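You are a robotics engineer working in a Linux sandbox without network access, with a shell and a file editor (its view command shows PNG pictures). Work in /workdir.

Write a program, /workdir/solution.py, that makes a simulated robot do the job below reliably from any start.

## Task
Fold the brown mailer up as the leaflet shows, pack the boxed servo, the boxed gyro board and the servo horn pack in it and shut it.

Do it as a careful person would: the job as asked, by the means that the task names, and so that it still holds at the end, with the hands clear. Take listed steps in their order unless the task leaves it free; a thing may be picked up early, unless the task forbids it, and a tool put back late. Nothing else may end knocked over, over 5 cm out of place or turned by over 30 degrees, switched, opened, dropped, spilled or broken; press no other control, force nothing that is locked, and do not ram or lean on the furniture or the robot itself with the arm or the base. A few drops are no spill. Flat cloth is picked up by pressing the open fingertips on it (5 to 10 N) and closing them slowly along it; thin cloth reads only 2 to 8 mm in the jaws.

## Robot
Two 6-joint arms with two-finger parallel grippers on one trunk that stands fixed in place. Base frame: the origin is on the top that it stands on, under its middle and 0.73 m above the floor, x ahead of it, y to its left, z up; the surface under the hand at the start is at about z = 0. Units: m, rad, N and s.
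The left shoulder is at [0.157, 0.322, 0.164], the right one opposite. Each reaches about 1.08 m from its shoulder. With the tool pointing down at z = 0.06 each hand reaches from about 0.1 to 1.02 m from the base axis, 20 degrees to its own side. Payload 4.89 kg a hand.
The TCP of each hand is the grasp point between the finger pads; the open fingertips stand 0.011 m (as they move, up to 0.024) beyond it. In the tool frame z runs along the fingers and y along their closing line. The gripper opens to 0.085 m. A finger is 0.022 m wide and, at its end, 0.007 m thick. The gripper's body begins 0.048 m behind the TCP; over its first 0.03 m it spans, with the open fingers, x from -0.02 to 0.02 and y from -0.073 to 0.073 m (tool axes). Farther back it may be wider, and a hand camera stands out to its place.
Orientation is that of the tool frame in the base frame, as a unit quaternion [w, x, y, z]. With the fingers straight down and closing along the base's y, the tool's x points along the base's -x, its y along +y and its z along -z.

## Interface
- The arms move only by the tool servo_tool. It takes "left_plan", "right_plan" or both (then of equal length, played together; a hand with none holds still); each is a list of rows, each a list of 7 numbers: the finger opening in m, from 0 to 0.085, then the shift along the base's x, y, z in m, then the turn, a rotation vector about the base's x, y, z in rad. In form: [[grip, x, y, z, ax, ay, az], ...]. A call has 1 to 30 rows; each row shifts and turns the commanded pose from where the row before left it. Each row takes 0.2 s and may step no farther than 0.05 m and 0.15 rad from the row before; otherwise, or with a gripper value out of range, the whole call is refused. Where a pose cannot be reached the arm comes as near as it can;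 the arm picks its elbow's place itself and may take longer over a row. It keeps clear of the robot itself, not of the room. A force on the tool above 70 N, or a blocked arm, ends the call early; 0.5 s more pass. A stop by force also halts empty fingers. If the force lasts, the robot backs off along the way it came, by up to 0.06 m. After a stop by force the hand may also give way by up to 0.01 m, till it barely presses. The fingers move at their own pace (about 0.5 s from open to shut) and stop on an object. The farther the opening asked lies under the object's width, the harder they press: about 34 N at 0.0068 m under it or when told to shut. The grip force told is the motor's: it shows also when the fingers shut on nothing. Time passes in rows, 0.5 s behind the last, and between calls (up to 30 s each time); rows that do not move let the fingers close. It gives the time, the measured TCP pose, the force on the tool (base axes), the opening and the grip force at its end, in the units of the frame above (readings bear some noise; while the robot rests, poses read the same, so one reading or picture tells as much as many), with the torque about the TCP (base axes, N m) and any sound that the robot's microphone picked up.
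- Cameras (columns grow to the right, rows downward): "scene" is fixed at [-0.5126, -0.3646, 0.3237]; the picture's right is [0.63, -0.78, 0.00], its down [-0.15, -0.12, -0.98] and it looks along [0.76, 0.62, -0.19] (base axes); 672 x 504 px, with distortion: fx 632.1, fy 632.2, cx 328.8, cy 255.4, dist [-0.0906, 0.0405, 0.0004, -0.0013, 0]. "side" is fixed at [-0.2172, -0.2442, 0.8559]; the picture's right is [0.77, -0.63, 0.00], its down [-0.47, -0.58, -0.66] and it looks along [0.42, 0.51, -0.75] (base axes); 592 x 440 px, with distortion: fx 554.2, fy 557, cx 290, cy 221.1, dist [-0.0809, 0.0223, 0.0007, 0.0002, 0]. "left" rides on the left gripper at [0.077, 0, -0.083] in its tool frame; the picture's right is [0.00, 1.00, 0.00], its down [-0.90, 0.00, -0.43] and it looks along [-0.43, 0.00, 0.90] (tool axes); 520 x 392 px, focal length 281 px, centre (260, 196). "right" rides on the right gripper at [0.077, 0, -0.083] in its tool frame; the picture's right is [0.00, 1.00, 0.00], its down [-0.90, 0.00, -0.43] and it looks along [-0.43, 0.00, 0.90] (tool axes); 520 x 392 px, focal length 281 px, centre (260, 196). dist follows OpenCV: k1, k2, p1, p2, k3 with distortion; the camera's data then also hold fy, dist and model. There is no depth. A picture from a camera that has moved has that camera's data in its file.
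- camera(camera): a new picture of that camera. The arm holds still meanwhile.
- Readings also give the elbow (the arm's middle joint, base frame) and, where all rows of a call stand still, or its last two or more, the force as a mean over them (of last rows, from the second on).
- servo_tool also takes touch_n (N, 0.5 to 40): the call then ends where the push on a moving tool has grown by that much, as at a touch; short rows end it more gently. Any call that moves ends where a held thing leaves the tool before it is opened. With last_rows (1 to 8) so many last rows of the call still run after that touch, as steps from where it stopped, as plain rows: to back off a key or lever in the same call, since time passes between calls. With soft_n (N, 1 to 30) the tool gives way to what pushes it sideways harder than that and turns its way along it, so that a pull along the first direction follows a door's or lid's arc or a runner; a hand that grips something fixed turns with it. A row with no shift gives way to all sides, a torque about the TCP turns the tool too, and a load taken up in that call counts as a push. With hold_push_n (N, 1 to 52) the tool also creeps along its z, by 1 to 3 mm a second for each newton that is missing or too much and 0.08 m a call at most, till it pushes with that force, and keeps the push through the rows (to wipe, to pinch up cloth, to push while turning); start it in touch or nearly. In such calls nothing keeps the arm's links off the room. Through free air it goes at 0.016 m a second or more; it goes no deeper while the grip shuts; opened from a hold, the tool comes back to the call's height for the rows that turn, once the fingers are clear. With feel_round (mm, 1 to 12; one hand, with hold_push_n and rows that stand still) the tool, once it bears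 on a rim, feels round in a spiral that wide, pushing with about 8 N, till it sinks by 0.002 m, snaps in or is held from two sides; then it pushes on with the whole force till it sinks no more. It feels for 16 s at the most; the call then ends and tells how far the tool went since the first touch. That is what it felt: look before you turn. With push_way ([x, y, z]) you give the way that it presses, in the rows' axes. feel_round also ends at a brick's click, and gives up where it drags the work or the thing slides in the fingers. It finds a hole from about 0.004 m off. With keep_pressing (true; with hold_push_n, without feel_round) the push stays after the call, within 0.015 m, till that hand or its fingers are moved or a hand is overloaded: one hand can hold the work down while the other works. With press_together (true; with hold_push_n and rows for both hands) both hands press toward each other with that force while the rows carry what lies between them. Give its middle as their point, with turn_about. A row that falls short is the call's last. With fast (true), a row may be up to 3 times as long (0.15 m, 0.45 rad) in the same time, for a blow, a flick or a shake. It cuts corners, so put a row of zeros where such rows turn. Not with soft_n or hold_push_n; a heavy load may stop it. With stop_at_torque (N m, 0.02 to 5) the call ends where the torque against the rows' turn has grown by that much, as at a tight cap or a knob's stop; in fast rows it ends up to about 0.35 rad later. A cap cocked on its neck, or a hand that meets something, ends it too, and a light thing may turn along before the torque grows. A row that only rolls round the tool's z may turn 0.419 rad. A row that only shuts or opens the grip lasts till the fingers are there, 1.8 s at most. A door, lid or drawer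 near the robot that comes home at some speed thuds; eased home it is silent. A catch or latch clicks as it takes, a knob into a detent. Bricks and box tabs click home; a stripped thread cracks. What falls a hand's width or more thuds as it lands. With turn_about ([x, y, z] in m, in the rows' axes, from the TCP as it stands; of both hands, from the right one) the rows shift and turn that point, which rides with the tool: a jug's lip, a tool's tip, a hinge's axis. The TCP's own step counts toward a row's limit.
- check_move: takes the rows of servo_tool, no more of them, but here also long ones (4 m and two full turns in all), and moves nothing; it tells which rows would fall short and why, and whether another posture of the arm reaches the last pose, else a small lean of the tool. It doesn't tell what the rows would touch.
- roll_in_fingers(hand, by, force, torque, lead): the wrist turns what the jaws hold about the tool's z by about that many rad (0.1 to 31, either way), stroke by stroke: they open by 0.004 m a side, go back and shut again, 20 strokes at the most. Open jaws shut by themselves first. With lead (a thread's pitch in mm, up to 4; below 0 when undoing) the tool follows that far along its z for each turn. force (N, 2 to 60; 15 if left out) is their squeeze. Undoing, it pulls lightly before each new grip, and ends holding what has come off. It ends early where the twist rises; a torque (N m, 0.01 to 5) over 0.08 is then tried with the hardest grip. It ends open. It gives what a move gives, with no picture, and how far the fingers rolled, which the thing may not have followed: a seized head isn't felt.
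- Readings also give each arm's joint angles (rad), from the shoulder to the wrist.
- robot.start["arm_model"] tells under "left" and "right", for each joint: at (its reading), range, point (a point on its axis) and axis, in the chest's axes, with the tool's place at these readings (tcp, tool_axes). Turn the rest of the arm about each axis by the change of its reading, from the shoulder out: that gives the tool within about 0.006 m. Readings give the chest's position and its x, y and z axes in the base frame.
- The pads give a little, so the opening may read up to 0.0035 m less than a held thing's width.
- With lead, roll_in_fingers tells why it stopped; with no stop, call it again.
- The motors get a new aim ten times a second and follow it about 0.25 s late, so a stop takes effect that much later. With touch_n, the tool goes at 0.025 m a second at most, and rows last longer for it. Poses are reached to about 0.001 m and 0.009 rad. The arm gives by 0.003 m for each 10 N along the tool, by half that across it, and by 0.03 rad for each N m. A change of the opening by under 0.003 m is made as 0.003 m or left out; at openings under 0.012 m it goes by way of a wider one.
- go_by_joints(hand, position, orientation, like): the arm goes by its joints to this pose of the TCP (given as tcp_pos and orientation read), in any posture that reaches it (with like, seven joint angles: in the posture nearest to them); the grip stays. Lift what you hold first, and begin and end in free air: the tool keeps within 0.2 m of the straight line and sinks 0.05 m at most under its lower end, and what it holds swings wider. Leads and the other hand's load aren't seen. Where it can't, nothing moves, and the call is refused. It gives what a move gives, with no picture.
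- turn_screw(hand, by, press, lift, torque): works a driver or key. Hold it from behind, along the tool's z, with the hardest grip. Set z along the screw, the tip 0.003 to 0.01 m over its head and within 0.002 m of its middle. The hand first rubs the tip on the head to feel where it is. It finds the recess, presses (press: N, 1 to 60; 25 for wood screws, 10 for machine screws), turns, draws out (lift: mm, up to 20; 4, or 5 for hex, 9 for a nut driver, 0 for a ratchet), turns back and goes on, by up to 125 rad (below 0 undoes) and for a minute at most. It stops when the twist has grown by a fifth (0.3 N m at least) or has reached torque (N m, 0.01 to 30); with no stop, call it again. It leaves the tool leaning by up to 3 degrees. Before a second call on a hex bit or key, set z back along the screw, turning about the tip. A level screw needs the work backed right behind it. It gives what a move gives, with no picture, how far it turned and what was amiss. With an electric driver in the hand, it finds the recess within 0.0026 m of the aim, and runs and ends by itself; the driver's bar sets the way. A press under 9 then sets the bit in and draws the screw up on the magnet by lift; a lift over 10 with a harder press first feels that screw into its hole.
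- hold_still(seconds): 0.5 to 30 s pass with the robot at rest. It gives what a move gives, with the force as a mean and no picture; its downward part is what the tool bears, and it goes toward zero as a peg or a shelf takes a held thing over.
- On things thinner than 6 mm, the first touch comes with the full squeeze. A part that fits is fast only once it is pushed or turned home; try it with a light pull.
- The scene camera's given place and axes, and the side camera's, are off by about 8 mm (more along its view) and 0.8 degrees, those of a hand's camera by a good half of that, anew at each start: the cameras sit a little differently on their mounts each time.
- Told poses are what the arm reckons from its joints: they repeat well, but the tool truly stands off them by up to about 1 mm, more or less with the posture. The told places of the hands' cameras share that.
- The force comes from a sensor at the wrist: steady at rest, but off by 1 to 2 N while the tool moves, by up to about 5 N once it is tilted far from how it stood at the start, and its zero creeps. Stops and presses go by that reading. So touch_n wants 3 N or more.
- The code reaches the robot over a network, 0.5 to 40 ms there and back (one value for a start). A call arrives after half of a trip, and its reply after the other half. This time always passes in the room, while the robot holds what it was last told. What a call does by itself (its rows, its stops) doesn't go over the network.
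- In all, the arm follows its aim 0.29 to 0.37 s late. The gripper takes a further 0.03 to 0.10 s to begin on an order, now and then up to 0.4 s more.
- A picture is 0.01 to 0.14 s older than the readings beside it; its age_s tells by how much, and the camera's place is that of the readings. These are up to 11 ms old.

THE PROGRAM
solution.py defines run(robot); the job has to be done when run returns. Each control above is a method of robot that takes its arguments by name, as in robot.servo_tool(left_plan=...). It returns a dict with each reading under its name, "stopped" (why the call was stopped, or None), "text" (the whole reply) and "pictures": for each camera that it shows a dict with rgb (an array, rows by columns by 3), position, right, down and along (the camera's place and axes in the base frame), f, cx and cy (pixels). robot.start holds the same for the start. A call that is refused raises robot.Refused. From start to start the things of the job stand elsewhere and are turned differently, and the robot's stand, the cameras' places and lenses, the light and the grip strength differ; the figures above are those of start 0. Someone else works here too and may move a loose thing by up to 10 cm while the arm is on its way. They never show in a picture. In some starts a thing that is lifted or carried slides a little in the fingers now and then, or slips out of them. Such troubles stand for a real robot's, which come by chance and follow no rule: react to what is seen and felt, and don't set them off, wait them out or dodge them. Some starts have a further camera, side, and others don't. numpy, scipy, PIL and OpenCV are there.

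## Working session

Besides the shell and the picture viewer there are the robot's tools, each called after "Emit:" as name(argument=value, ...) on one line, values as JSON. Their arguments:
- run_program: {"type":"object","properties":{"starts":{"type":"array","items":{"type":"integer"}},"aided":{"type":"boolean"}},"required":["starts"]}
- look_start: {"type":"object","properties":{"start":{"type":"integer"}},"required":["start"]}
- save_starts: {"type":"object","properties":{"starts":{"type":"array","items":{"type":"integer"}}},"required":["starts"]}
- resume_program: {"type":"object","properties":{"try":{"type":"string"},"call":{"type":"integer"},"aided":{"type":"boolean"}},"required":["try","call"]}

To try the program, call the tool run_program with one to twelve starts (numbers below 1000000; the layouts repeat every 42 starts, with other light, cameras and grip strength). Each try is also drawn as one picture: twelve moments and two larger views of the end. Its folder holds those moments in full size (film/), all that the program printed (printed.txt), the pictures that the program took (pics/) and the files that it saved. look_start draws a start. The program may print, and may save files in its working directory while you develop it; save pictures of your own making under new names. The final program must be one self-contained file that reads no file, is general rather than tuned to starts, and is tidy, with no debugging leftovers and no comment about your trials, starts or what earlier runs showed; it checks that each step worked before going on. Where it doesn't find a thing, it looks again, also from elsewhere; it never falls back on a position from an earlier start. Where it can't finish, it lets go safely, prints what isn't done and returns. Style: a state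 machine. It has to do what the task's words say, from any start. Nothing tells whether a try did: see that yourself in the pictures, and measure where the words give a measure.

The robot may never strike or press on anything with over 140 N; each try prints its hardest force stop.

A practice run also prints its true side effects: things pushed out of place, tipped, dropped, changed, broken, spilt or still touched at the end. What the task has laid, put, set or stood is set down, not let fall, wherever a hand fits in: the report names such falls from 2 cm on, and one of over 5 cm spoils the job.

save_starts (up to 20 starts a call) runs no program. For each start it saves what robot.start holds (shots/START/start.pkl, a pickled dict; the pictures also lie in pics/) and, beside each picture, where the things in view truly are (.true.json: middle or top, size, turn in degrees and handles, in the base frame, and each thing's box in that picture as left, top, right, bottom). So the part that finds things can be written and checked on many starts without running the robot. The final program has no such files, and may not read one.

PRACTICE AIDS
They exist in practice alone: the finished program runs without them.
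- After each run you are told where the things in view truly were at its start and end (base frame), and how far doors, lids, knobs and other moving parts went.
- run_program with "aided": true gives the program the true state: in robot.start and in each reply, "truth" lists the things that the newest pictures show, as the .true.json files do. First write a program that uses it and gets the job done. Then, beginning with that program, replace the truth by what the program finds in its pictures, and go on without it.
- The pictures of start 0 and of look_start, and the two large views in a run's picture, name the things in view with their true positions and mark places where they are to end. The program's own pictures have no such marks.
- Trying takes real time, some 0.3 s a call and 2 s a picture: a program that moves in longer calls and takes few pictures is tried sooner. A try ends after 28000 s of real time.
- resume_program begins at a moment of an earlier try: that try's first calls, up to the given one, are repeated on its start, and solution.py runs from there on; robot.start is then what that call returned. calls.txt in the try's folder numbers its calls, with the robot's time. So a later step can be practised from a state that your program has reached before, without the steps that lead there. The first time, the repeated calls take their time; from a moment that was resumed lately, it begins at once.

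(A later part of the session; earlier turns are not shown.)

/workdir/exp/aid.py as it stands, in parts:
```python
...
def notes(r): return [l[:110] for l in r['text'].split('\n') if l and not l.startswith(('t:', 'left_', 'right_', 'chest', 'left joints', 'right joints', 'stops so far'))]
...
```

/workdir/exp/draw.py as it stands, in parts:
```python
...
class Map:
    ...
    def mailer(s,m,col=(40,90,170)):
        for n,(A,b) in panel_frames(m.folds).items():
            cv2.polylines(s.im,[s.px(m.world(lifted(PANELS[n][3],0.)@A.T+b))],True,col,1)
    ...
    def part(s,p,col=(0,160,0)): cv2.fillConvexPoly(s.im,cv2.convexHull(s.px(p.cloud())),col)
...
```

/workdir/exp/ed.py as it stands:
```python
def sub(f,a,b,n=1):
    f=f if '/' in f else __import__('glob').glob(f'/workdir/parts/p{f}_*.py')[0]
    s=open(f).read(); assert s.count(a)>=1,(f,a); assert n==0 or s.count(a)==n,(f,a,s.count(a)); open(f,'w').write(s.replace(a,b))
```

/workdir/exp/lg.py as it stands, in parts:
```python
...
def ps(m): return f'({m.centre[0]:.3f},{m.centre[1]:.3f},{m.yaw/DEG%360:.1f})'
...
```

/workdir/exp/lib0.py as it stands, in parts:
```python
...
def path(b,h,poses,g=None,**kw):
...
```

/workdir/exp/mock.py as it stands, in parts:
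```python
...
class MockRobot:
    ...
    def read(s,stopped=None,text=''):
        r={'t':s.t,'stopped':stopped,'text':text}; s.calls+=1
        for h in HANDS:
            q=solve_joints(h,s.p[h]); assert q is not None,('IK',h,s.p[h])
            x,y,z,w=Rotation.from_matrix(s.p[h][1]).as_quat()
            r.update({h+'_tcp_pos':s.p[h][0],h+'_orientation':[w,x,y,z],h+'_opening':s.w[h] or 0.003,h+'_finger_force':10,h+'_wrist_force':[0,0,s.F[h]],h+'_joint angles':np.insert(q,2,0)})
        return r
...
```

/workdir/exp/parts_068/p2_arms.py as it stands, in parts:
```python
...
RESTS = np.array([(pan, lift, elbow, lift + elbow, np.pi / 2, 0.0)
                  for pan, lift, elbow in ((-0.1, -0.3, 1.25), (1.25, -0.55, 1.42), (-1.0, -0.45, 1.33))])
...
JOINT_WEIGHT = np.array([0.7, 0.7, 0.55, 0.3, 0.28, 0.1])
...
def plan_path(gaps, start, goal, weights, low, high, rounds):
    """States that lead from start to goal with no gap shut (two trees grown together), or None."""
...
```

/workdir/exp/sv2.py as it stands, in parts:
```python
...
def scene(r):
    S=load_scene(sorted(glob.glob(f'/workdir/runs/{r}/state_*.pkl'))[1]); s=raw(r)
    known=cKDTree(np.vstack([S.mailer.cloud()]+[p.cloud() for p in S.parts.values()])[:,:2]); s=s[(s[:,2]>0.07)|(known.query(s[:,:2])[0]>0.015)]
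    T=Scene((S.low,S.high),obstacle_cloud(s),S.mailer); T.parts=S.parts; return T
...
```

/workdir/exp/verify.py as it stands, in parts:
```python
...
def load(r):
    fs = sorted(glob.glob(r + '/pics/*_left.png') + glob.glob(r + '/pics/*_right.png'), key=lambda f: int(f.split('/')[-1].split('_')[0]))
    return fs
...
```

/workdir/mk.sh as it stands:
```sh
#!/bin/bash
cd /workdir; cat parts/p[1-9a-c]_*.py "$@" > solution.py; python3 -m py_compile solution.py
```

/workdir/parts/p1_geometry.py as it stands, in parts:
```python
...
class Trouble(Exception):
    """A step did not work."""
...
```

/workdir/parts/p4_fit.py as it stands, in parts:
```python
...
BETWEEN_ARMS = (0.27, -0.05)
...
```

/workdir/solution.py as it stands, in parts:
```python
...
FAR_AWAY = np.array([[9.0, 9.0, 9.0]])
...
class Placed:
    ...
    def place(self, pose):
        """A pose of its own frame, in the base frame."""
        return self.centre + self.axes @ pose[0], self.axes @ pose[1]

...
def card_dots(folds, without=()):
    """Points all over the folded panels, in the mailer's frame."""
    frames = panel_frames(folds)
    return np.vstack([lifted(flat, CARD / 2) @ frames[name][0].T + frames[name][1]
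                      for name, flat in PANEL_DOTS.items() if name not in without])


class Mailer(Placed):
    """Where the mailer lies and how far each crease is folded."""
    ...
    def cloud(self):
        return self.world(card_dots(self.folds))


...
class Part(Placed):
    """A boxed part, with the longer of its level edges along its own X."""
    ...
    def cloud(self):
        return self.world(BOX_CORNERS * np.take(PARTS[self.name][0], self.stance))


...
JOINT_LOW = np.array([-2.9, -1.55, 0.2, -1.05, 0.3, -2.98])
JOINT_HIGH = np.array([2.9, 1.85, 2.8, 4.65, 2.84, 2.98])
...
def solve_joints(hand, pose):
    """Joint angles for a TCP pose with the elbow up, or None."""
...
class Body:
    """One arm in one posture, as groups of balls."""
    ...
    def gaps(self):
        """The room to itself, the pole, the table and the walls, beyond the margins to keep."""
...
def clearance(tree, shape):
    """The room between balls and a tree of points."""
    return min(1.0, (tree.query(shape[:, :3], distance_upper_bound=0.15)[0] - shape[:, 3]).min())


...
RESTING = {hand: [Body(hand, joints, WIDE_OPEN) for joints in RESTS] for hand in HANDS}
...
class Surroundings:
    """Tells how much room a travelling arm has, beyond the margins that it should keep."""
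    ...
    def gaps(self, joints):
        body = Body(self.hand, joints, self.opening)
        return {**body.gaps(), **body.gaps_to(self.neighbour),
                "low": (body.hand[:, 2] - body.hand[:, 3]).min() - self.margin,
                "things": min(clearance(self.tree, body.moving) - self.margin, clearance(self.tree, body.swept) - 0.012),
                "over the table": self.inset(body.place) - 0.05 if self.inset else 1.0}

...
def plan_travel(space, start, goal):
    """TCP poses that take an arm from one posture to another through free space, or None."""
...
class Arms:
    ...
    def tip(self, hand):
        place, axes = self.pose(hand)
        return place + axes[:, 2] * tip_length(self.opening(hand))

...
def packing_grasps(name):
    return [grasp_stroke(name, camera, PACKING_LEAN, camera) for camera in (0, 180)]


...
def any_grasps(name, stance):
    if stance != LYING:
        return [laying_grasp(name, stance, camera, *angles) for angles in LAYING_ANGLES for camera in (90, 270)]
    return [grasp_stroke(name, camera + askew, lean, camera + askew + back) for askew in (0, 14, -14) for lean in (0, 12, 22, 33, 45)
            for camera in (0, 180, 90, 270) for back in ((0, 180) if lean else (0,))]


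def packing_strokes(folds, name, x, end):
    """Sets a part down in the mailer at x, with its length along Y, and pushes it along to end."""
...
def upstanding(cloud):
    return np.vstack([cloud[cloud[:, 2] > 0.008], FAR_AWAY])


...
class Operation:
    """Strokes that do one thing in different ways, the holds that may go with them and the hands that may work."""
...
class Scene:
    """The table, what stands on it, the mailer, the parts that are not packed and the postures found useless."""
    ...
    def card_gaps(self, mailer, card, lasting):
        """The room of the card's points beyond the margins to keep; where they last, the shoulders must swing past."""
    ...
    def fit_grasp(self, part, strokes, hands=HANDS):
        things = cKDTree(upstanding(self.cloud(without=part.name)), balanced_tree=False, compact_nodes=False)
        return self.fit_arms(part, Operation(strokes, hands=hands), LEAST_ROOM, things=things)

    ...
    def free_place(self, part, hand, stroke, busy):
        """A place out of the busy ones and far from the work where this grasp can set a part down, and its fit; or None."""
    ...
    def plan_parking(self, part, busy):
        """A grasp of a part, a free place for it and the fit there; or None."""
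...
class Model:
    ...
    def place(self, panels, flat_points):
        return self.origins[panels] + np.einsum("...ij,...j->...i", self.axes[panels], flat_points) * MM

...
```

View /workdir/v/tmp.jpg

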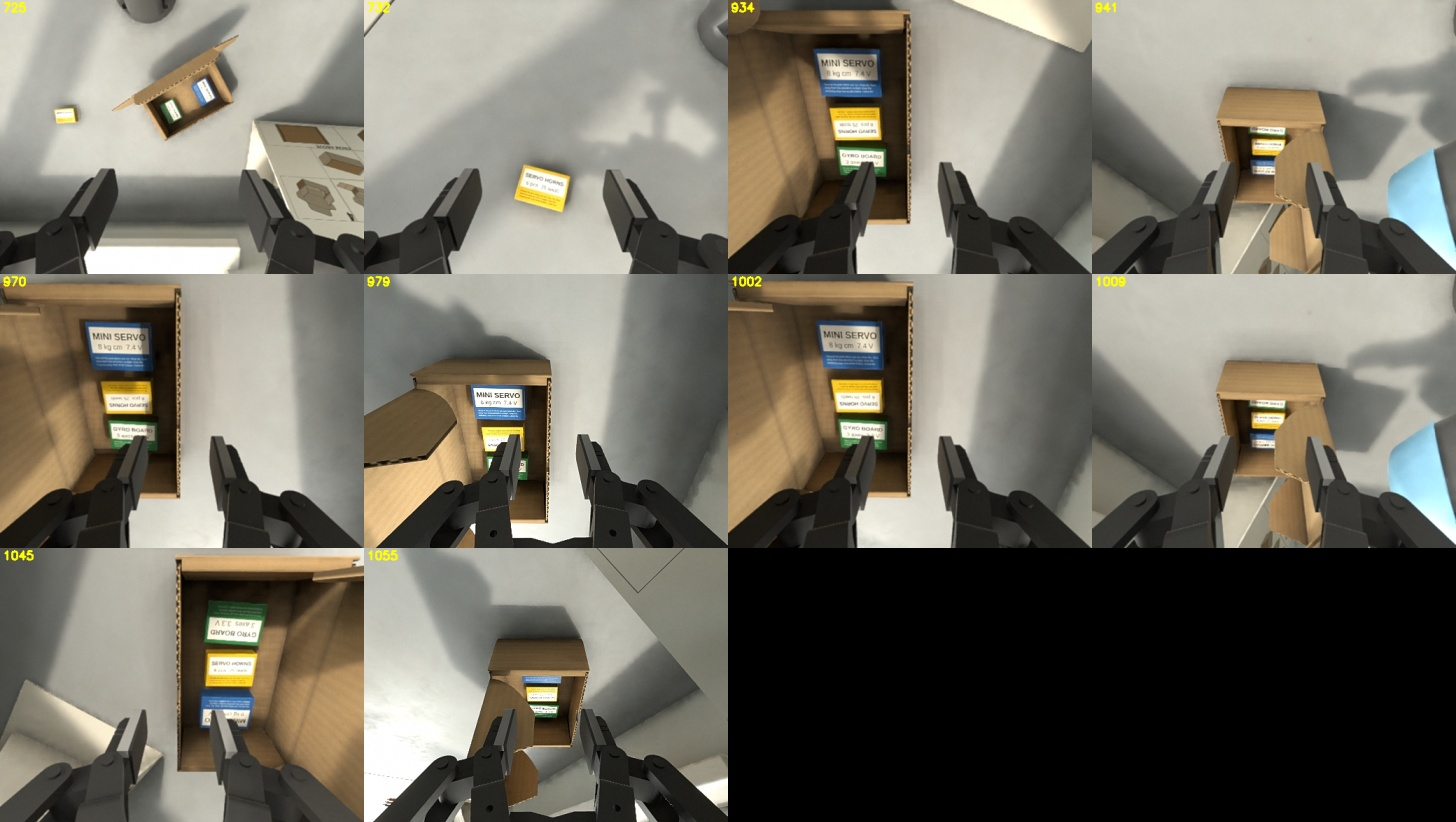

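```bash
cd /workdir && cat > /tmp/t200.py <<'E'
import sys,json; sys.path[:0]=['/workdir','/workdir/exp']
from lg import *
import solution as S
b,o,m,p=pickle.load(open('/tmp/s200.pkl','rb')); sc=Scene(b,o,Mailer(*m)); name='servo horn pack'; part=Part(name,*p)
print(sc.low,sc.high,{k:round(v,3) for k,v in sc.card_gaps(sc.mailer,card_dots(m[2]),card_dots(m[2])).items()})
fit=sc.fit(sc.mailer,Operation(packing_strokes(m[2],name,-2.5,-2.5),hands=['right']),-0.004); g=sc.fit_grasp(part,packing_grasps(name),('right',))
print(fit and (fit.room,fit.rest),g and g.room)
start=solve_joints('right',part.place(g.stroke.parts['come'][0][0])); goal=solve_joints('right',sc.mailer.place(fit.stroke.parts['come'][0][0]))
sp=Surroundings('right',0.036,RESTING['left'][fit.rest],sc.cloud(),0.035,sc.inset)
r=lambda d:{k:round(v,3) for k,v in d.items() if v<0.02}
print(start,r(sp.gaps(start))); print(goal,r(sp.gaps(goal)))
for s in np.linspace(0,1,7): print(round(s,2),r(sp.gaps(start+s*(goal-start))))
t=time.time(); print(bool(plan_travel(sp,start,goal)),time.time()-t)
for k in range(4):
    pl,f=sc.free_place(Part(name,part.centre,0),'right',g.stroke,FAR_AWAY); goal=solve_joints('right',pl.place(g.stroke.parts['come'][0][0]))
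    t=time.time(); ok=bool(plan_travel(sp,start,goal)); print(ps(pl),goal,r(sp.gaps(goal)),ok,round(time.time()-t,1)); sc.barred.append(('right',goal))
print(JOINT_LOW,JOINT_HIGH)
E
OMP_NUM_THREADS=1 python3 /tmp/t200.py
```

```text
[-0.115 -0.92 ] [0.66  0.575] {'base on the table': 0.247, 'card to things': 0.032, 'card to pole': 0.24, 'card to feet': 0.12, 'card to shoulders': 0.053}
(-9.670673380725997e-06, 0) NoneTraceback (most recent call last):
  File "/tmp/t200.py", line 8, in <module>
    start=solve_joints('right',part.place(g.stroke.parts['come'][0][0])); goal=solve_joints('right',sc.mailer.place(fit.stroke.parts['come'][0][0]))
                                          ^^^^^^^^
AttributeError: 'NoneType' object has no attribute 'stroke'
```

```bash
cd /workdir && cat > /tmp/t200.py <<'E'
import sys,json; sys.path[:0]=['/workdir','/workdir/exp']
from lg import *
import solution as S
b,o,m,p=pickle.load(open('/tmp/s200.pkl','rb')); sc=Scene(b,o,Mailer(*m)); name='servo horn pack'; part=Part(name,*p)
r=lambda d:{k:round(v,3) for k,v in d.items() if v<0.02}
for gs in packing_grasps(name):
    j=solve_joints('right',part.place(gs.parts['come'][-1][0])); B=j is not None and Body('right',j,0.06)
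    print(j,B and r(B.gaps()),B and round(clearance(cKDTree(upstanding(sc.cloud())),B.swept),3))
plan=sc.plan_parking(part,FAR_AWAY); g=plan[0]; print(g.hand,g.room,g.rest,any_grasps(name,LYING).index(g.stroke),ps(plan[1]))
start=solve_joints('right',part.place(g.stroke.parts['come'][0][0]))
sp=Surroundings('right',0.036,RESTING['left'][plan[2].rest],sc.cloud(),0.035,sc.inset)
print(start,r(sp.gaps(start)))
for k in range(5):
    pl,f=sc.free_place(part if k==0 else Part(name,part.centre,0),'right',g.stroke,FAR_AWAY); goal=solve_joints('right',pl.place(g.stroke.parts['come'][0][0]))
    t=time.time(); ok=bool(plan_travel(sp,start,goal)); print(ps(pl),goal,r(sp.gaps(goal)),ok,round(time.time()-t,1)); sc.barred.append(('right',goal))
    if k<2:
        for s in np.linspace(0,1,7): print('  ',round(s,2),r(sp.gaps(start+s*(goal-start))))
print(JOINT_LOW,JOINT_HIGH)
E
OMP_NUM_THREADS=1 python3 /tmp/t200.py
```

```text
[-0.9463  0.0338  2.545   2.698   1.6436  0.5459] {} -0.003
[-1.0478  0.0711  2.3964  2.3415  1.5104 -2.6967] {} -0.004
right 0.00806437769599717 0 68 (0.200,-0.720,94.3)
[-1.6089 -0.2814  2.562   1.9446  0.8465 -2.0558] {'things': 0.008}
(0.200,-0.720,94.3) [-2.0541 -0.128   2.3684  1.6172  1.0568 -2.5417] {} True 0.0
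   0.0 {'things': 0.008}
   0.17 {'things': 0.015}
   0.33 {}
   0.5 {}
   0.67 {}
   0.83 {}
   1.0 {}
(0.160,-0.720,90.0) [-2.188  -0.1451  2.3755  1.5812  1.0922 -2.5962] {} True 0.0
   0.0 {'things': 0.008}
   0.17 {'things': 0.017}
   0.33 {}
   0.5 {}
   0.67 {}
   0.83 {}
   1.0 {}
(0.520,-0.560,315.0) [-0.2082  0.3417  1.9191  1.945   2.3027  2.0255] {'room': 0.001, 'things': -0.011} False 11.9
(0.480,-0.520,315.0) [-0.1462  0.2626  2.0153  1.9107  2.2819  2.1034] {'things': 0.017} False 9.1
(0.480,-0.480,315.0) [-0.0674  0.2705  1.9859  1.8284  2.2514  2.1981] {'things': 0.016} False 11.2
[-2.9  -1.55  0.2  -1.05  0.3  -2.98] [2.9  1.85 2.8  4.65 2.84 2.98]
```

```bash
cd /workdir && cat > /tmp/t200.py <<'E'
import sys,json; sys.path[:0]=['/workdir','/workdir/exp']
from lg import *
import solution as S
b,o,m,p=pickle.load(open('/tmp/s200.pkl','rb')); sc=Scene(b,o,Mailer(*m)); name='servo horn pack'; part=Part(name,*p)
r=lambda d:{k:round(v,3) for k,v in d.items() if v<0.02}
start=np.array([-1.6089,-0.2814,2.562,1.9446,0.8465,-2.0558])
sp=Surroundings('right',0.036,RESTING['left'][0],sc.cloud(),0.035,sc.inset)
for goal in np.array([[-0.1462,0.2626,2.0153,1.9107,2.2819,2.1034],[-0.0674,0.2705,1.9859,1.8284,2.2514,2.1981]]):
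    for s in np.linspace(0,1,9): print('  ',round(s,2),r(sp.gaps(start+s*(goal-start))))
    for k,via in enumerate(RESTS):
        t=time.time(); print('via',k,r(sp.gaps(via)),bool(plan_travel(sp,start,via)),bool(plan_travel(sp,via,goal)),round(time.time()-t,1))
    slack=np.array([0.4,1.2,1.2,1.0,0.5,0.6]); t=time.time()
    print('wide',bool(plan_path(sp.gaps,start,goal,JOINT_WEIGHT,np.maximum(np.minimum(start, goal) - slack, JOINT_LOW),np.minimum(np.maximum(start, goal) + slack, JOINT_HIGH),2000)),round(time.time()-t,1))
B=Body('right',start,0.036); d,i=sp.tree.query(B.swept[:,:3]); k=np.argmin(d-B.swept[:,3]); print(B.swept[k],sp.tree.data[i[k]],len(B.swept),k)
E
OMP_NUM_THREADS=1 python3 /tmp/t200.py; sed -n 100,150p parts/p2_arms.py
```

```text
   0.0 {'things': 0.008}
   0.12 {'things': -0.005}
   0.25 {'low': 0.016, 'things': -0.013}
   0.38 {'low': 0.01, 'things': -0.016}
   0.5 {'low': 0.013, 'things': -0.014}
   0.62 {'low': 0.01, 'things': -0.006}
   0.75 {'low': 0.016, 'things': 0.007}
   0.88 {}
   1.0 {'things': 0.017}
via 0 {} False True 9.0
via 1 {} False True 8.2
via 2 {'things': -0.016} True True 0.2
wide False 5.1
   0.0 {'things': 0.008}
   0.12 {'things': -0.006}
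   0.25 {'low': 0.018, 'things': -0.014}
   0.38 {'low': 0.012, 'things': -0.016}
   0.5 {'low': 0.016, 'things': -0.013}
   0.62 {'low': 0.013, 'things': -0.003}
   0.75 {'low': 0.019, 'things': 0.012}
   0.88 {}
   1.0 {'things': 0.016}
via 0 {} False True 8.0
via 1 {} False True 7.8
via 2 {'things': -0.016} True True 0.2
wide False 5.2
[ 0.2179 -0.426   0.164   0.061 ] [ 0.2888 -0.3867  0.1646] 173 4
            (0.006, crank, (0.0306, -0.0835), 0.008),
            (0.012, (0.0132, -0.0775), (half + 0.0065, tip - 0.0445), 0.0075)):
        parts += [balls((u * x, v * a[0], a[1]), (u * x, v * b[0], b[1]), radius, 0.011)
                  for u in (-1, 1) for v in (-1, 1)]
    return np.vstack(parts)


def place_hand(pose, opening):
    shape = hand_balls(round(opening / MM))
    return np.column_stack([pose[0] + shape[:, :3] @ pose[1].T, shape[:, 3]])


def spread(a, b, radius, count):
    share = np.linspace(0, 1, count)[:, None]
    return np.hstack([a + share * (b - a), np.full((count, 1), radius)])


class Body:
    """One arm in one posture, as groups of balls."""

    def __init__(self, hand, joints, opening):
        pose, (shoulder, aside, middle, end, wrist) = skeleton(hand, joints)
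        z = pose[1][:, 2]
        self.joints, self.place = joints, pose[0]
        self.outreach = np.cross(wrist - shoulder, aside)[2] * (1 if hand == "right" else -1)
        swinging = np.vstack([spread(shoulder + 0.038 * aside, shoulder + 0.158 * aside, 0.061, 5),
                              spread(shoulder + 0.138 * aside, middle + 0.138 * aside, 0.052, 14)])
        self.upper = np.vstack([spread(shoulder - 0.1 * UP, shoulder + 0.02 * UP, 0.061, 5), swinging])
        self.fore = np.vstack([spread(middle + 0.027 * aside, middle + 0.147 * aside, 0.056, 5),
                               spread(middle + 0.007 * aside, end + 0.007 * aside, 0.041, 14)])
        self.wrist = np.vstack([spread(end - 0.013 * aside, end + WRIST_SIDE * aside, 0.041, 7),
                                spread(end + WRIST_SIDE * aside, wrist, 0.041, 5),
                                spread(wrist - 0.02 * z, wrist + 0.1 * z, 0.041, 6)])
        bend = end + WRIST_SIDE * aside
        housings = [(*end, 0.058), (*(bend + 0.17 * (bend - wrist)), 0.044)]
        self.hand = place_hand(pose, opening)
        self.links = np.vstack([self.fore, self.wrist])
        self.moving = np.vstack([self.links, self.hand])
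        self.arm = np.vstack([self.upper, self.links, housings])
        self.whole = np.vstack([self.upper, self.moving])
        self.swept = np.vstack([swinging, self.moving, housings])

    def gaps(self):
        """The room to itself, the pole, the table and the walls, beyond the margins to keep."""
        flat, radii = self.whole[:, :2], self.whole[:, 3:]
        return {
            "joints": 0.15 * np.minimum(self.joints - JOINT_LOW, JOINT_HIGH - self.joints).min() - 0.01,
            "outreach": self.outreach - 0.11,
            "itself": min(gap(np.vstack([self.wrist, self.hand]), self.upper) - 0.04, gap(self.hand, self.fore) - 0.02),
            "pole": gap(self.moving, POLE) - 0.008,
            "table": (self.links[:, 2] - self.links[:, 3]).min() - 0.02,
```

```bash
cd /workdir && python3 - <<'E'
import sys
sys.path.insert(0,'exp')
from ed import sub
sub('4','''    def free_place(self, part, hand, stroke, busy):
        """A place out of the busy ones and far from the work where this grasp can set a part down, and its fit; or None."""''',
'''    def free_place(self, part, hand, stroke, busy, remote):
        """A place out of the busy ones, if it can be that remote from the work, to set a part down, and the fit there; or None."""''')
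sub('4','min(0.6, np.linalg.norm(spot - (0.25, -0.05)))','min(remote, np.linalg.norm(spot - BETWEEN_ARMS))')
sub('4','grasp.stroke.notes["setting"], busy)','grasp.stroke.notes["setting"], busy, 0.6)')
sub('9','hand, stroke, FAR_AWAY)','hand, stroke, FAR_AWAY, 0.0)')
sub('1','''class Knock(Trouble):''','''class Moved(Trouble):
    """The mailer does not seem to be where it was."""


class Knock(Trouble):''')
sub('9','raise Trouble("the mailer is not where it was")','raise Moved("the mailer is not where it was")')
sub('9','self.just_found','self.trusting',0)
sub('a','''        self.entry = None
        try:''','''        self.entry = None
        self.trusting |= self.tries[Moved, state] > 1
        try:''')
sub('a','self.just_found','self.trusting',0)
E
grep -n "just_found" parts/*.py exp/*.py; grep -h "PRESS\|force on\|overload" runs/06[3-9]_*/out.txt | cut -c1-170 | sort | uniq -c | sort -rn | head; grep -h "stopped in\|PRESS" runs/06[4-9]_*/out.txt | grep -v "left the tool" | cut -c1-200 | head; awk '{print $2, $4, $2-p; p=$2}' runs/068_start192/calls.txt | sed -n 395,520p | awk '{printf "%s%.1f ", ($2=="camera"?"C":($2=="hold_still"?"H":"")), $3}'
```

```text
exp/solution_068.py:2029:        self.just_found = False
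exp/solution_068.py:2183:        if not self.holder and not self.just_found:
exp/solution_068.py:2480:            self.upset, self.just_found = False, name == "recover"
      1 felt [ -30.2 -137.7    0.2] [-0.1 -0.1  0.6] [-0.01 -0.03  0.03] 0.0 31.5 stopped in row 8 (right hand): the force on the tool changed by as much as was asked; the comman
      1 felt [  30.1 -133.6   -0.3] [ 0.3 -0.6  0.9] [-0.05 -0.08  0.03] 0.0 28.3 stopped in row 8 (left hand): the force on the tool changed by as much as was asked; the command
felt [ -30.2 -137.7    0.2] [-0.1 -0.1  0.6] [-0.01 -0.03  0.03] 0.0 31.5 stopped in row 8 (right hand): the force on the tool changed by as much as was asked; the commanded pose now lies on the row's
felt [  30.1 -133.6   -0.3] [ 0.3 -0.6  0.9] [-0.05 -0.08  0.03] 0.0 28.3 stopped in row 8 (left hand): the force on the tool changed by as much as was asked; the commanded pose now lies on the row's 
1.4 1.4 6.7 C0.0 1.7 1.3 5.7 1.6 1.9 3.8 6.5 6.2 H6.5 2.4 1.5 6.1 C0.0 3.0 C0.1 6.7 C0.0 5.9 1.6 3.1 H2.5 1.6 1.2 6.2 C0.0 2.9 C0.0 6.9 2.4 C0.1 5.1 1.7 2.6 H6.5 1.6 1.2 6.2 C0.1 3.0 C0.0 6.9 2.4 C0.0 5.0 1.7 2.6 H10.5 1.6 1.2 6.2 C0.0 2.9 C0.0 7.0 2.4 C0.1 4.7 1.6 6.6 0.8 3.9 1.2 1.8 0.8 1.4 1.5 1.4 1.8 1.4 1.5 1.7 2.2 1.2 6.4 C0.0 2.9 C0.0 6.9 2.4 C0.0 3.1 1.4 8.4 6.5 C0.0 1.8 1.6 2.2 1.4 1.4 7.0 1.0 7.2 1.1 C0.0 1.7 1.6 5.7 1.6 1.8 3.8 6.4 6.3 H6.5 2.4 1.4 6.8 1.6 C0.0 4.6 C0.1 6.2 C0.0 4.3 1.6 6.6 0.9 3.8 1.2 2.3 0.8 1.4 
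```

```bash
cd /workdir && for r in runs/066_* runs/069_*; do echo -n "${r#runs/}: "; awk '/^== /{ if ($0 ~ /roll_side/) {printf " |%s:", $NF; on=1} else on=0 } on && /click/ { n=gsub(/click/,"click"); printf " %d", n }' $r/out.txt; echo; done; grep -A7 "roll_side" runs/069_start186/out.txt | cut -c1-170 | head -30
```

```text
066_start133:  |left: 2 |right: 2
066_start135: 
066_start136:  |left: 2 |right: 2
066_start138:  |left: 2 |right: |right: 2
066_start139:  |right: 2 |left: 2
066_start140:  |left: 2 |right: 2
066_start141:  |left: 2 |right: 2
066_start142:  |right: 2 |left: 2
066_start143:  |right: 2 |left: 2
066_start147:  |left: 2 |right: |right: 2
066_start155:  |right: 2 |left: 2
066_start161:  |right: 2 |left: 2
069_start186:  |left: 2 |right: |right: 2
069_start192: 
069_start200:  |right: 2 |left: 2
069_start205:  |left: 2 |right: 2
069_start207:  |right: 2 |left: 2
069_start208:  |left: 2 |right: 2
== #378 t=1168 cpu=124 02:18:38 roll_side left
    fit l0 hold 0 room 14 #378
    #390 t=1196.6 ['heard: click, click']
    look 0.93/492 (0.280,-0.040,255.0) err -0.2,-0.9,-0.2  back=88(89) RW=24(0)
== #403 t=1225 cpu=127 02:20:32 lift_side right
    carried to (0.280,0.000,285.0) #414
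    fit r0 hold 0 room 14 #418
    look 0.84/678 (0.280,0.000,285.0) err -0.1,0.7,-0.0  back=88(89)
== #434 t=1320 cpu=133 02:22:48 roll_side right
    fit r0 hold 0 room 10 #434
    #463 t=1384.9 ['stopped in row 4 (right hand): the held thing left the tool; the commanded pose is now the measured one']
    look 0.96/569 (0.280,0.000,285.0) err -0.0,0.8,0.1  back=88(88) RI=46(67)
== #471 t=1404 cpu=137 02:25:25 roll_side right
    fit r1 hold 0 room 5 #471
    #479 t=1425.0 ['heard: click, click']
    look 0.97/493 (0.280,0.000,285.0) err 0.5,0.6,0.1  back=89(89)
== #491 t=1449 cpu=141 02:26:48 pack boxed servo
    fit r0 hold None room 14 #493
    look 0.90/669 (0.280,0.000,285.0) err 0.1,-0.0,0.0  back=89(89)
== #518 t=1519 cpu=146 02:27:47 pack boxed gyro board
```

```bash
cd /workdir && ./mk.sh && OMP_NUM_THREADS=1 python3 - <<'E'
import sys; sys.path[:0]=['/workdir','/workdir/exp']
from lg import *
import ast, builtins, solution as S
b,o,m,p=pickle.load(open('/tmp/s200.pkl','rb')); sc=Scene(b,o,Mailer(*m)); name='servo horn pack'; part=Part(name,*p)
g,pl,f=sc.plan_parking(part,FAR_AWAY); print(ps(pl), ps(sc.free_place(Part(name,part.centre,0),'right',g.stroke.notes['setting'],FAR_AWAY,0.0)[0]))
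src=open('solution.py').read(); T=ast.parse(src)
stored={n.id for n in ast.walk(T) if isinstance(n,ast.Name) and isinstance(n.ctx,ast.Store)}|{a.arg for a in ast.walk(T) if isinstance(a,ast.arg)}|{n.name for n in ast.walk(T) if isinstance(n,(ast.FunctionDef,ast.ClassDef,ast.ExceptHandler)) and n.name}
loaded={n.id for n in ast.walk(T) if isinstance(n,ast.Name) and isinstance(n.ctx,ast.Load)}; attrs={n.attr for n in ast.walk(T) if isinstance(n,ast.Attribute)}
print('undefined',loaded-stored-set(dir(S))-set(dir(builtins)))
print('unused',[n for n in dir(S) if not n.startswith('__') and n not in loaded])
print('unused methods',[n.name for c in ast.walk(T) if isinstance(c,ast.ClassDef) for n in c.body if isinstance(n,ast.FunctionDef) and n.name not in attrs and not n.name.startswith('__') and f'"{n.name}"' not in src])
print(max(map(len,src.split('\n'))), len(src.split('\n')), 'open(' in src, 'truth' in src)
E
```

```text
(0.200,-0.720,94.3) (0.480,-0.520,315.0)
undefined set()
unused ['ON_SIDE', 'run']
unused methods []
151 2753 False False
```

```bash
cd /workdir && python3 - <<'E'
import sys
sys.path.insert(0,'exp')
from ed import sub
sub('4','''    def free_place(self, part, hand, stroke, busy, remote):
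        """A place out of the busy ones, if it can be that remote from the work, to set a part down, and the fit there; or None."""''',
'''    def free_places(self, part, hand, stroke, busy, remote):
        """Each (place, fit) to set a part down out of the busy ones; near places that lie as remote from the work as asked come first."""''')
sub('4','''            fit = self.fit_grasp(place, [stroke], (hand,))
            if fit and self.fit_grasp(place, packing_grasps(part.name), (hand,)):
                return place, fit
        return None
''','''            if fit := self.fit_grasp(place, [stroke], (hand,)):
                yield place, fit
''')
sub('4','''        """A grasp of a part, a free place for it and the fit there; or None."""''','''        """A grasp of a part, a free place from which it can be packed, and the fit there; or None."""''')
sub('4','''            parking = grasp and self.free_place(part, hand, grasp.stroke.notes["setting"], busy, 0.6)
            if parking:
                return grasp, *parking
''','''            for place, fit in self.free_places(part, hand, grasp.stroke.notes["setting"], busy, 0.6) if grasp else ():
                if self.fit_grasp(place, packing_grasps(part.name), (hand,)):
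                    return grasp, place, fit
''')
sub('9','parking = self.scene.free_place(Part(name, self.arms.tip(hand), 0.0), hand, stroke, FAR_AWAY, 0.0)','parking = next(self.scene.free_places(Part(name, self.arms.tip(hand), 0.0), hand, stroke, FAR_AWAY, 0.0), None)')
E
./mk.sh && grep -n "free_place\b" solution.py; OMP_NUM_THREADS=1 python3 - <<'E'
import sys; sys.path[:0]=['/workdir','/workdir/exp']
from lg import *
b,o,m,p=pickle.load(open('/tmp/s200.pkl','rb')); sc=Scene(b,o,Mailer(*m)); name='servo horn pack'; part=Part(name,*p)
g,pl,f=sc.plan_parking(part,FAR_AWAY); q,f=next(sc.free_places(Part(name,part.centre,0),'right',g.stroke.notes['setting'],FAR_AWAY,0.0),None)
sp=Surroundings('right',0.036,RESTING['left'][f.rest],sc.cloud(),0.035,sc.inset); J=lambda p:solve_joints('right',p.place(g.stroke.parts['come'][0][0]))
print(ps(pl), ps(q), bool(plan_travel(sp,J(part),J(q))))
E
```

```text
(0.200,-0.720,94.3) (0.360,-0.640,90.0) True
```

Emit:
run_program(starts=[211,214,221,230,239,245,234,242,250,213,217,236], aided=false)

```text
start 211: the program ran to its end; ended at 1740 s after 559 calls; force stops 0; side effects: none; picture: runs/073_start211/film.png
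truly, at the start (base frame, m): brown mailer middle [0.337, -0.2, 0.002], turned 115.0 degrees; boxed servo middle [0.263, -0.459, 0.01], turned 61.0 degrees; brown mailer inside top [0.333, -0.201, 0.003], turned 115.0 degrees; boxed gyro board middle [0.109, -0.076, 0.009], turned 47.0 degrees; servo horn pack middle [0.038, -0.155, 0.009], turned -166.0 degrees; brown mailer right front ear middle [0.368, -0.059, 0.002], turned to -0.0 degrees (shut 90.0, open 0.0); brown mailer front wall middle [0.417, -0.163, 0.002], turned to 0.0 degrees (shut 90.0, open 0.0); brown mailer right outer wall middle [0.285, -0.086, 0.002], turned to -0.0 degrees (shut 90.0, open 0.0); brown mailer right wall top middle [0.27, -0.054, 0.002], turned to 0.0 degrees (shut 90.0, open 0.0); brown mailer left front ear middle [0.464, -0.268, 0.002], turned to -0.0 degrees (shut 90.0, open 0.0); brown mailer right inner wall middle [0.256, -0.023, 0.002], turned to 0.0 degrees (shut 90.0, open 0.0); brown mailer left inner wall middle [0.418, -0.376, 0.002], turned to 0.0 degrees (shut 90.0, open 0.0); brown mailer left outer wall middle [0.389, -0.313, 0.002], turned to -0.0 degrees (shut 90.0, open 0.0); brown mailer right back ear middle [0.21, -0.131, 0.002], turned to 0.0 degrees (shut 90.0, open 0.0); brown mailer left wall top middle [0.404, -0.345, 0.002], turned to 0.0 degrees (shut 90.0, open 0.0); brown mailer back wall middle [0.257, -0.236, 0.002], turned to -0.0 degrees (shut 90.0, open 0.0)
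truly, at the end (base frame, m): brown mailer middle [0.361, -0.08, 0.002], turned 105.0 degrees; boxed servo middle [0.348, -0.028, 0.013], turned 17.0 degrees; brown mailer inside top [0.357, -0.081, 0.003], turned 105.0 degrees; boxed gyro board middle [0.378, -0.129, 0.012], turned 16.0 degrees; servo horn pack middle [0.366, -0.082, 0.012], turned 16.0 degrees
truly, parts that move: brown mailer right front ear turns from 90 (shut) to 0 (open) degrees: -0 at the start, -14.7 to 156.2 on the way, 89.5 at the end; brown mailer front wall turns from 90 (shut) to 0 (open) degrees: 0 at the start, 0 to 142 on the way, 89.3 at the end; brown mailer right outer wall turns from 90 (shut) to 0 (open) degrees: -0 at the start, -1.6 to 90.4 on the way, 89.6 at the end; brown mailer right wall top turns from 90 (shut) to 0 (open) degrees: 0 at the start, 0 to 89.6 on the way, 88.1 at the end; brown mailer left front ear turns from 90 (shut) to 0 (open) degrees: -0 at the start, -14.7 to 159.5 on the way, 89.8 at the end; brown mailer right inner wall turns from 90 (shut) to 0 (open) degrees: 0 at the start, 0 to 108.8 on the way, 91.2 at the end; brown mailer left inner wall turns from 90 (shut) to 0 (open) degrees: 0 at the start, 0 to 109.2 on the way, 89.5 at the end; brown mailer left outer wall turns from 90 (shut) to 0 (open) degrees: -0 at the start, -0.1 to 90.4 on the way, 89.6 at the end
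search
raise_front
raise_back
raise_back
press_back
fold_ear left back
  the servo horn pack has slipped out
recover
seek servo horn pack
fold_ear left back
fold_ear left front
fold_ear right back
fold_ear right front
lift_side left
right_back left
  the mailer is not where it was
recover
right_back left
roll_side left
lift_side right
roll_side right
pack boxed servo
pack boxed gyro board
pack servo horn pack
fold_wing right
fold_wing left
bend_flap
shut_lid
The mailer is packed and shut.

start 214: the program ran to its end; ended at 1924 s after 626 calls; force stops 0; side effects: none; picture: runs/073_start214/film.png
truly, at the start (base frame, m): brown mailer middle [0.307, -0.451, 0.002], turned 100.0 degrees; boxed servo middle [0.25, -0.731, 0.01], turned 62.0 degrees; brown mailer inside top [0.303, -0.451, 0.003], turned 100.0 degrees; boxed gyro board middle [0.008, -0.154, 0.009], turned 51.0 degrees; servo horn pack middle [0.146, -0.286, 0.009], turned -131.0 degrees; brown mailer left inner wall middle [0.34, -0.642, 0.002], turned to 0.0 degrees (shut 90.0, open 0.0); brown mailer left wall top middle [0.334, -0.608, 0.002], turned to 0.0 degrees (shut 90.0, open 0.0); brown mailer left outer wall middle [0.328, -0.574, 0.002], turned to -0.0 degrees (shut 90.0, open 0.0); brown mailer left back ear middle [0.241, -0.579, 0.002], turned to 0.0 degrees (shut 90.0, open 0.0); brown mailer right inner wall middle [0.274, -0.259, 0.002], turned to 0.0 degrees (shut 90.0, open 0.0); brown mailer right front ear middle [0.373, -0.323, 0.002], turned to -0.0 degrees (shut 90.0, open 0.0); brown mailer left front ear middle [0.412, -0.549, 0.002], turned to -0.0 degrees (shut 90.0, open 0.0); brown mailer right wall top middle [0.28, -0.293, 0.002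], turned to 0.0 degrees (shut 90.0, open 0.0); brown mailer left lid wing middle [0.153, -0.584, 0.002], turned to 0.0 degrees (shut 90.0, open 0.0)
truly, at the end (base frame, m): brown mailer middle [0.277, -0.037, 0.002], turned -45.0 degrees; boxed servo middle [0.311, -0.074, 0.013], turned -135.0 degrees; brown mailer inside top [0.28, -0.034, 0.003], turned -45.0 degrees; boxed gyro board middle [0.24, -0.005, 0.012], turned -137.0 degrees; servo horn pack middle [0.274, -0.039, 0.012], turned -134.0 degrees
truly, parts that move: brown mailer left inner wall turns from 90 (shut) to 0 (open) degrees: 0 at the start, 0 to 109.1 on the way, 89.6 at the end; brown mailer left wall top turns from 90 (shut) to 0 (open) degrees: 0 at the start, 0 to 94.7 on the way, 89.7 at the end; brown mailer left outer wall turns from 90 (shut) to 0 (open) degrees: -0 at the start, -0 to 90.4 on the way, 89.6 at the end; brown mailer left back ear turns from 90 (shut) to 0 (open) degrees: 0 at the start, -45.1 to 156.7 on the way, 89.5 at the end; brown mailer right inner wall turns from 90 (shut) to 0 (open) degrees: 0 at the start, 0 to 109.3 on the way, 93 at the end; brown mailer right front ear turns from 90 (shut) to 0 (open) degrees: -0 at the start, -16 to 160.7 on the way, 89.9 at the end; brown mailer left front ear turns from 90 (shut) to 0 (open) degrees: -0 at the start, -16 to 158.5 on the way, 89.5 at the end; brown mailer right wall top turns from 90 (shut) to 0 (open) degrees: 0 at the start, 0 to 90 on the way, 86.3 at the end
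search
place_blank
  the servo horn pack is not in the fingers
recover
seek servo horn pack
place_blank
place_blank
place_blank
place_blank
raise_front
raise_back
raise_back
press_back
fold_ear right back
fold_ear right front
fold_ear left back
fold_ear left front
lift_side right
right_back right
roll_side right
lift_side left
roll_side left
pack boxed servo
pack boxed gyro board
pack servo horn pack
fold_wing right
fold_wing left
bend_flap
shut_lid
The mailer is packed and shut.

start 221: the program ran to its end; ended at 1982 s after 619 calls; force stops 0; side effects: none; picture: runs/073_start221/film.png
truly, at the start (base frame, m): brown mailer middle [0.239, -0.421, 0.002], turned 74.0 degrees; boxed servo middle [0.097, -0.698, 0.01], turned 69.0 degrees; brown mailer inside top [0.235, -0.42, 0.003], turned 74.0 degrees; boxed gyro board middle [0.067, -0.098, 0.009], turned -41.0 degrees; servo horn pack middle [0.03, -0.199, 0.009], turned -62.0 degrees; brown mailer right inner wall middle [0.291, -0.234, 0.002], turned to 0.0 degrees (shut 90.0, open 0.0); brown mailer left inner wall middle [0.187, -0.608, 0.002], turned to 0.0 degrees (shut 90.0, open 0.0); brown mailer left front ear middle [0.291, -0.555, 0.002], turned to -0.0 degrees (shut 90.0, open 0.0); brown mailer right wall top middle [0.282, -0.267, 0.002], turned to 0.0 degrees (shut 90.0, open 0.0); brown mailer left wall top middle [0.196, -0.575, 0.002], turned to 0.0 degrees (shut 90.0, open 0.0); brown mailer right front ear middle [0.353, -0.334, 0.002], turned to -0.0 degrees (shut 90.0, open 0.0); brown mailer right outer wall middle [0.272, -0.301, 0.002], turned to -0.0 degrees (shut 90.0, open 0.0); brown mailer left outer wall middle [0.205, -0.542, 0.002], turned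 to -0.0 degrees (shut 90.0, open 0.0); brown mailer left back ear middle [0.125, -0.509, 0.002], turned to 0.0 degrees (shut 90.0, open 0.0); brown mailer front wall middle [0.323, -0.445, 0.002], turned to 0.0 degrees (shut 90.0, open 0.0)
truly, at the end (base frame, m): brown mailer middle [0.242, 0.042, 0.002], turned -46.0 degrees; boxed servo middle [0.276, 0.003, 0.013], turned 44.0 degrees; brown mailer inside top [0.245, 0.044, 0.003], turned -46.0 degrees; servo horn pack middle [0.24, 0.041, 0.012], turned 44.0 degrees
truly, parts that move: brown mailer right inner wall turns from 90 (shut) to 0 (open) degrees: 0 at the start, 0 to 106.7 on the way, 89 at the end; brown mailer left inner wall turns from 90 (shut) to 0 (open) degrees: 0 at the start, -0.1 to 109.7 on the way, 89.6 at the end; brown mailer left front ear turns from 90 (shut) to 0 (open) degrees: -0 at the start, -14.7 to 158.5 on the way, 89.5 at the end; brown mailer right wall top turns from 90 (shut) to 0 (open) degrees: 0 at the start, 0 to 91 on the way, 90.3 at the end; brown mailer left wall top turns from 90 (shut) to 0 (open) degrees: 0 at the start, 0 to 98.7 on the way, 89.8 at the end; brown mailer right front ear turns from 90 (shut) to 0 (open) degrees: -0 at the start, -14.7 to 159.2 on the way, 89.7 at the end; brown mailer right outer wall turns from 90 (shut) to 0 (open) degrees: -0 at the start, -0.2 to 90.4 on the way, 89.6 at the end; brown mailer left outer wall turns from 90 (shut) to 0 (open) degrees: -0 at the start, -0 to 90.4 on the way, 89.6 at the end
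search
place_blank
place_blank
raise_front
raise_back
raise_back
press_back
fold_ear right back
fold_ear right front
fold_ear left back
fold_ear left front
lift_side left
right_back left
roll_side left
lift_side right
  the mailer is not where it was
recover
lift_side right
roll_side right
pack boxed servo
pack boxed servo
pack boxed gyro board
pack servo horn pack
fold_wing right
fold_wing left
bend_flap
  the mailer is not where it was
recover
bend_flap
shut_lid
The mailer is packed and shut.

start 230: the program ran to its end; ended at 2415 s after 798 calls; force stops 0; side effects: none; picture: runs/073_start230/film.png
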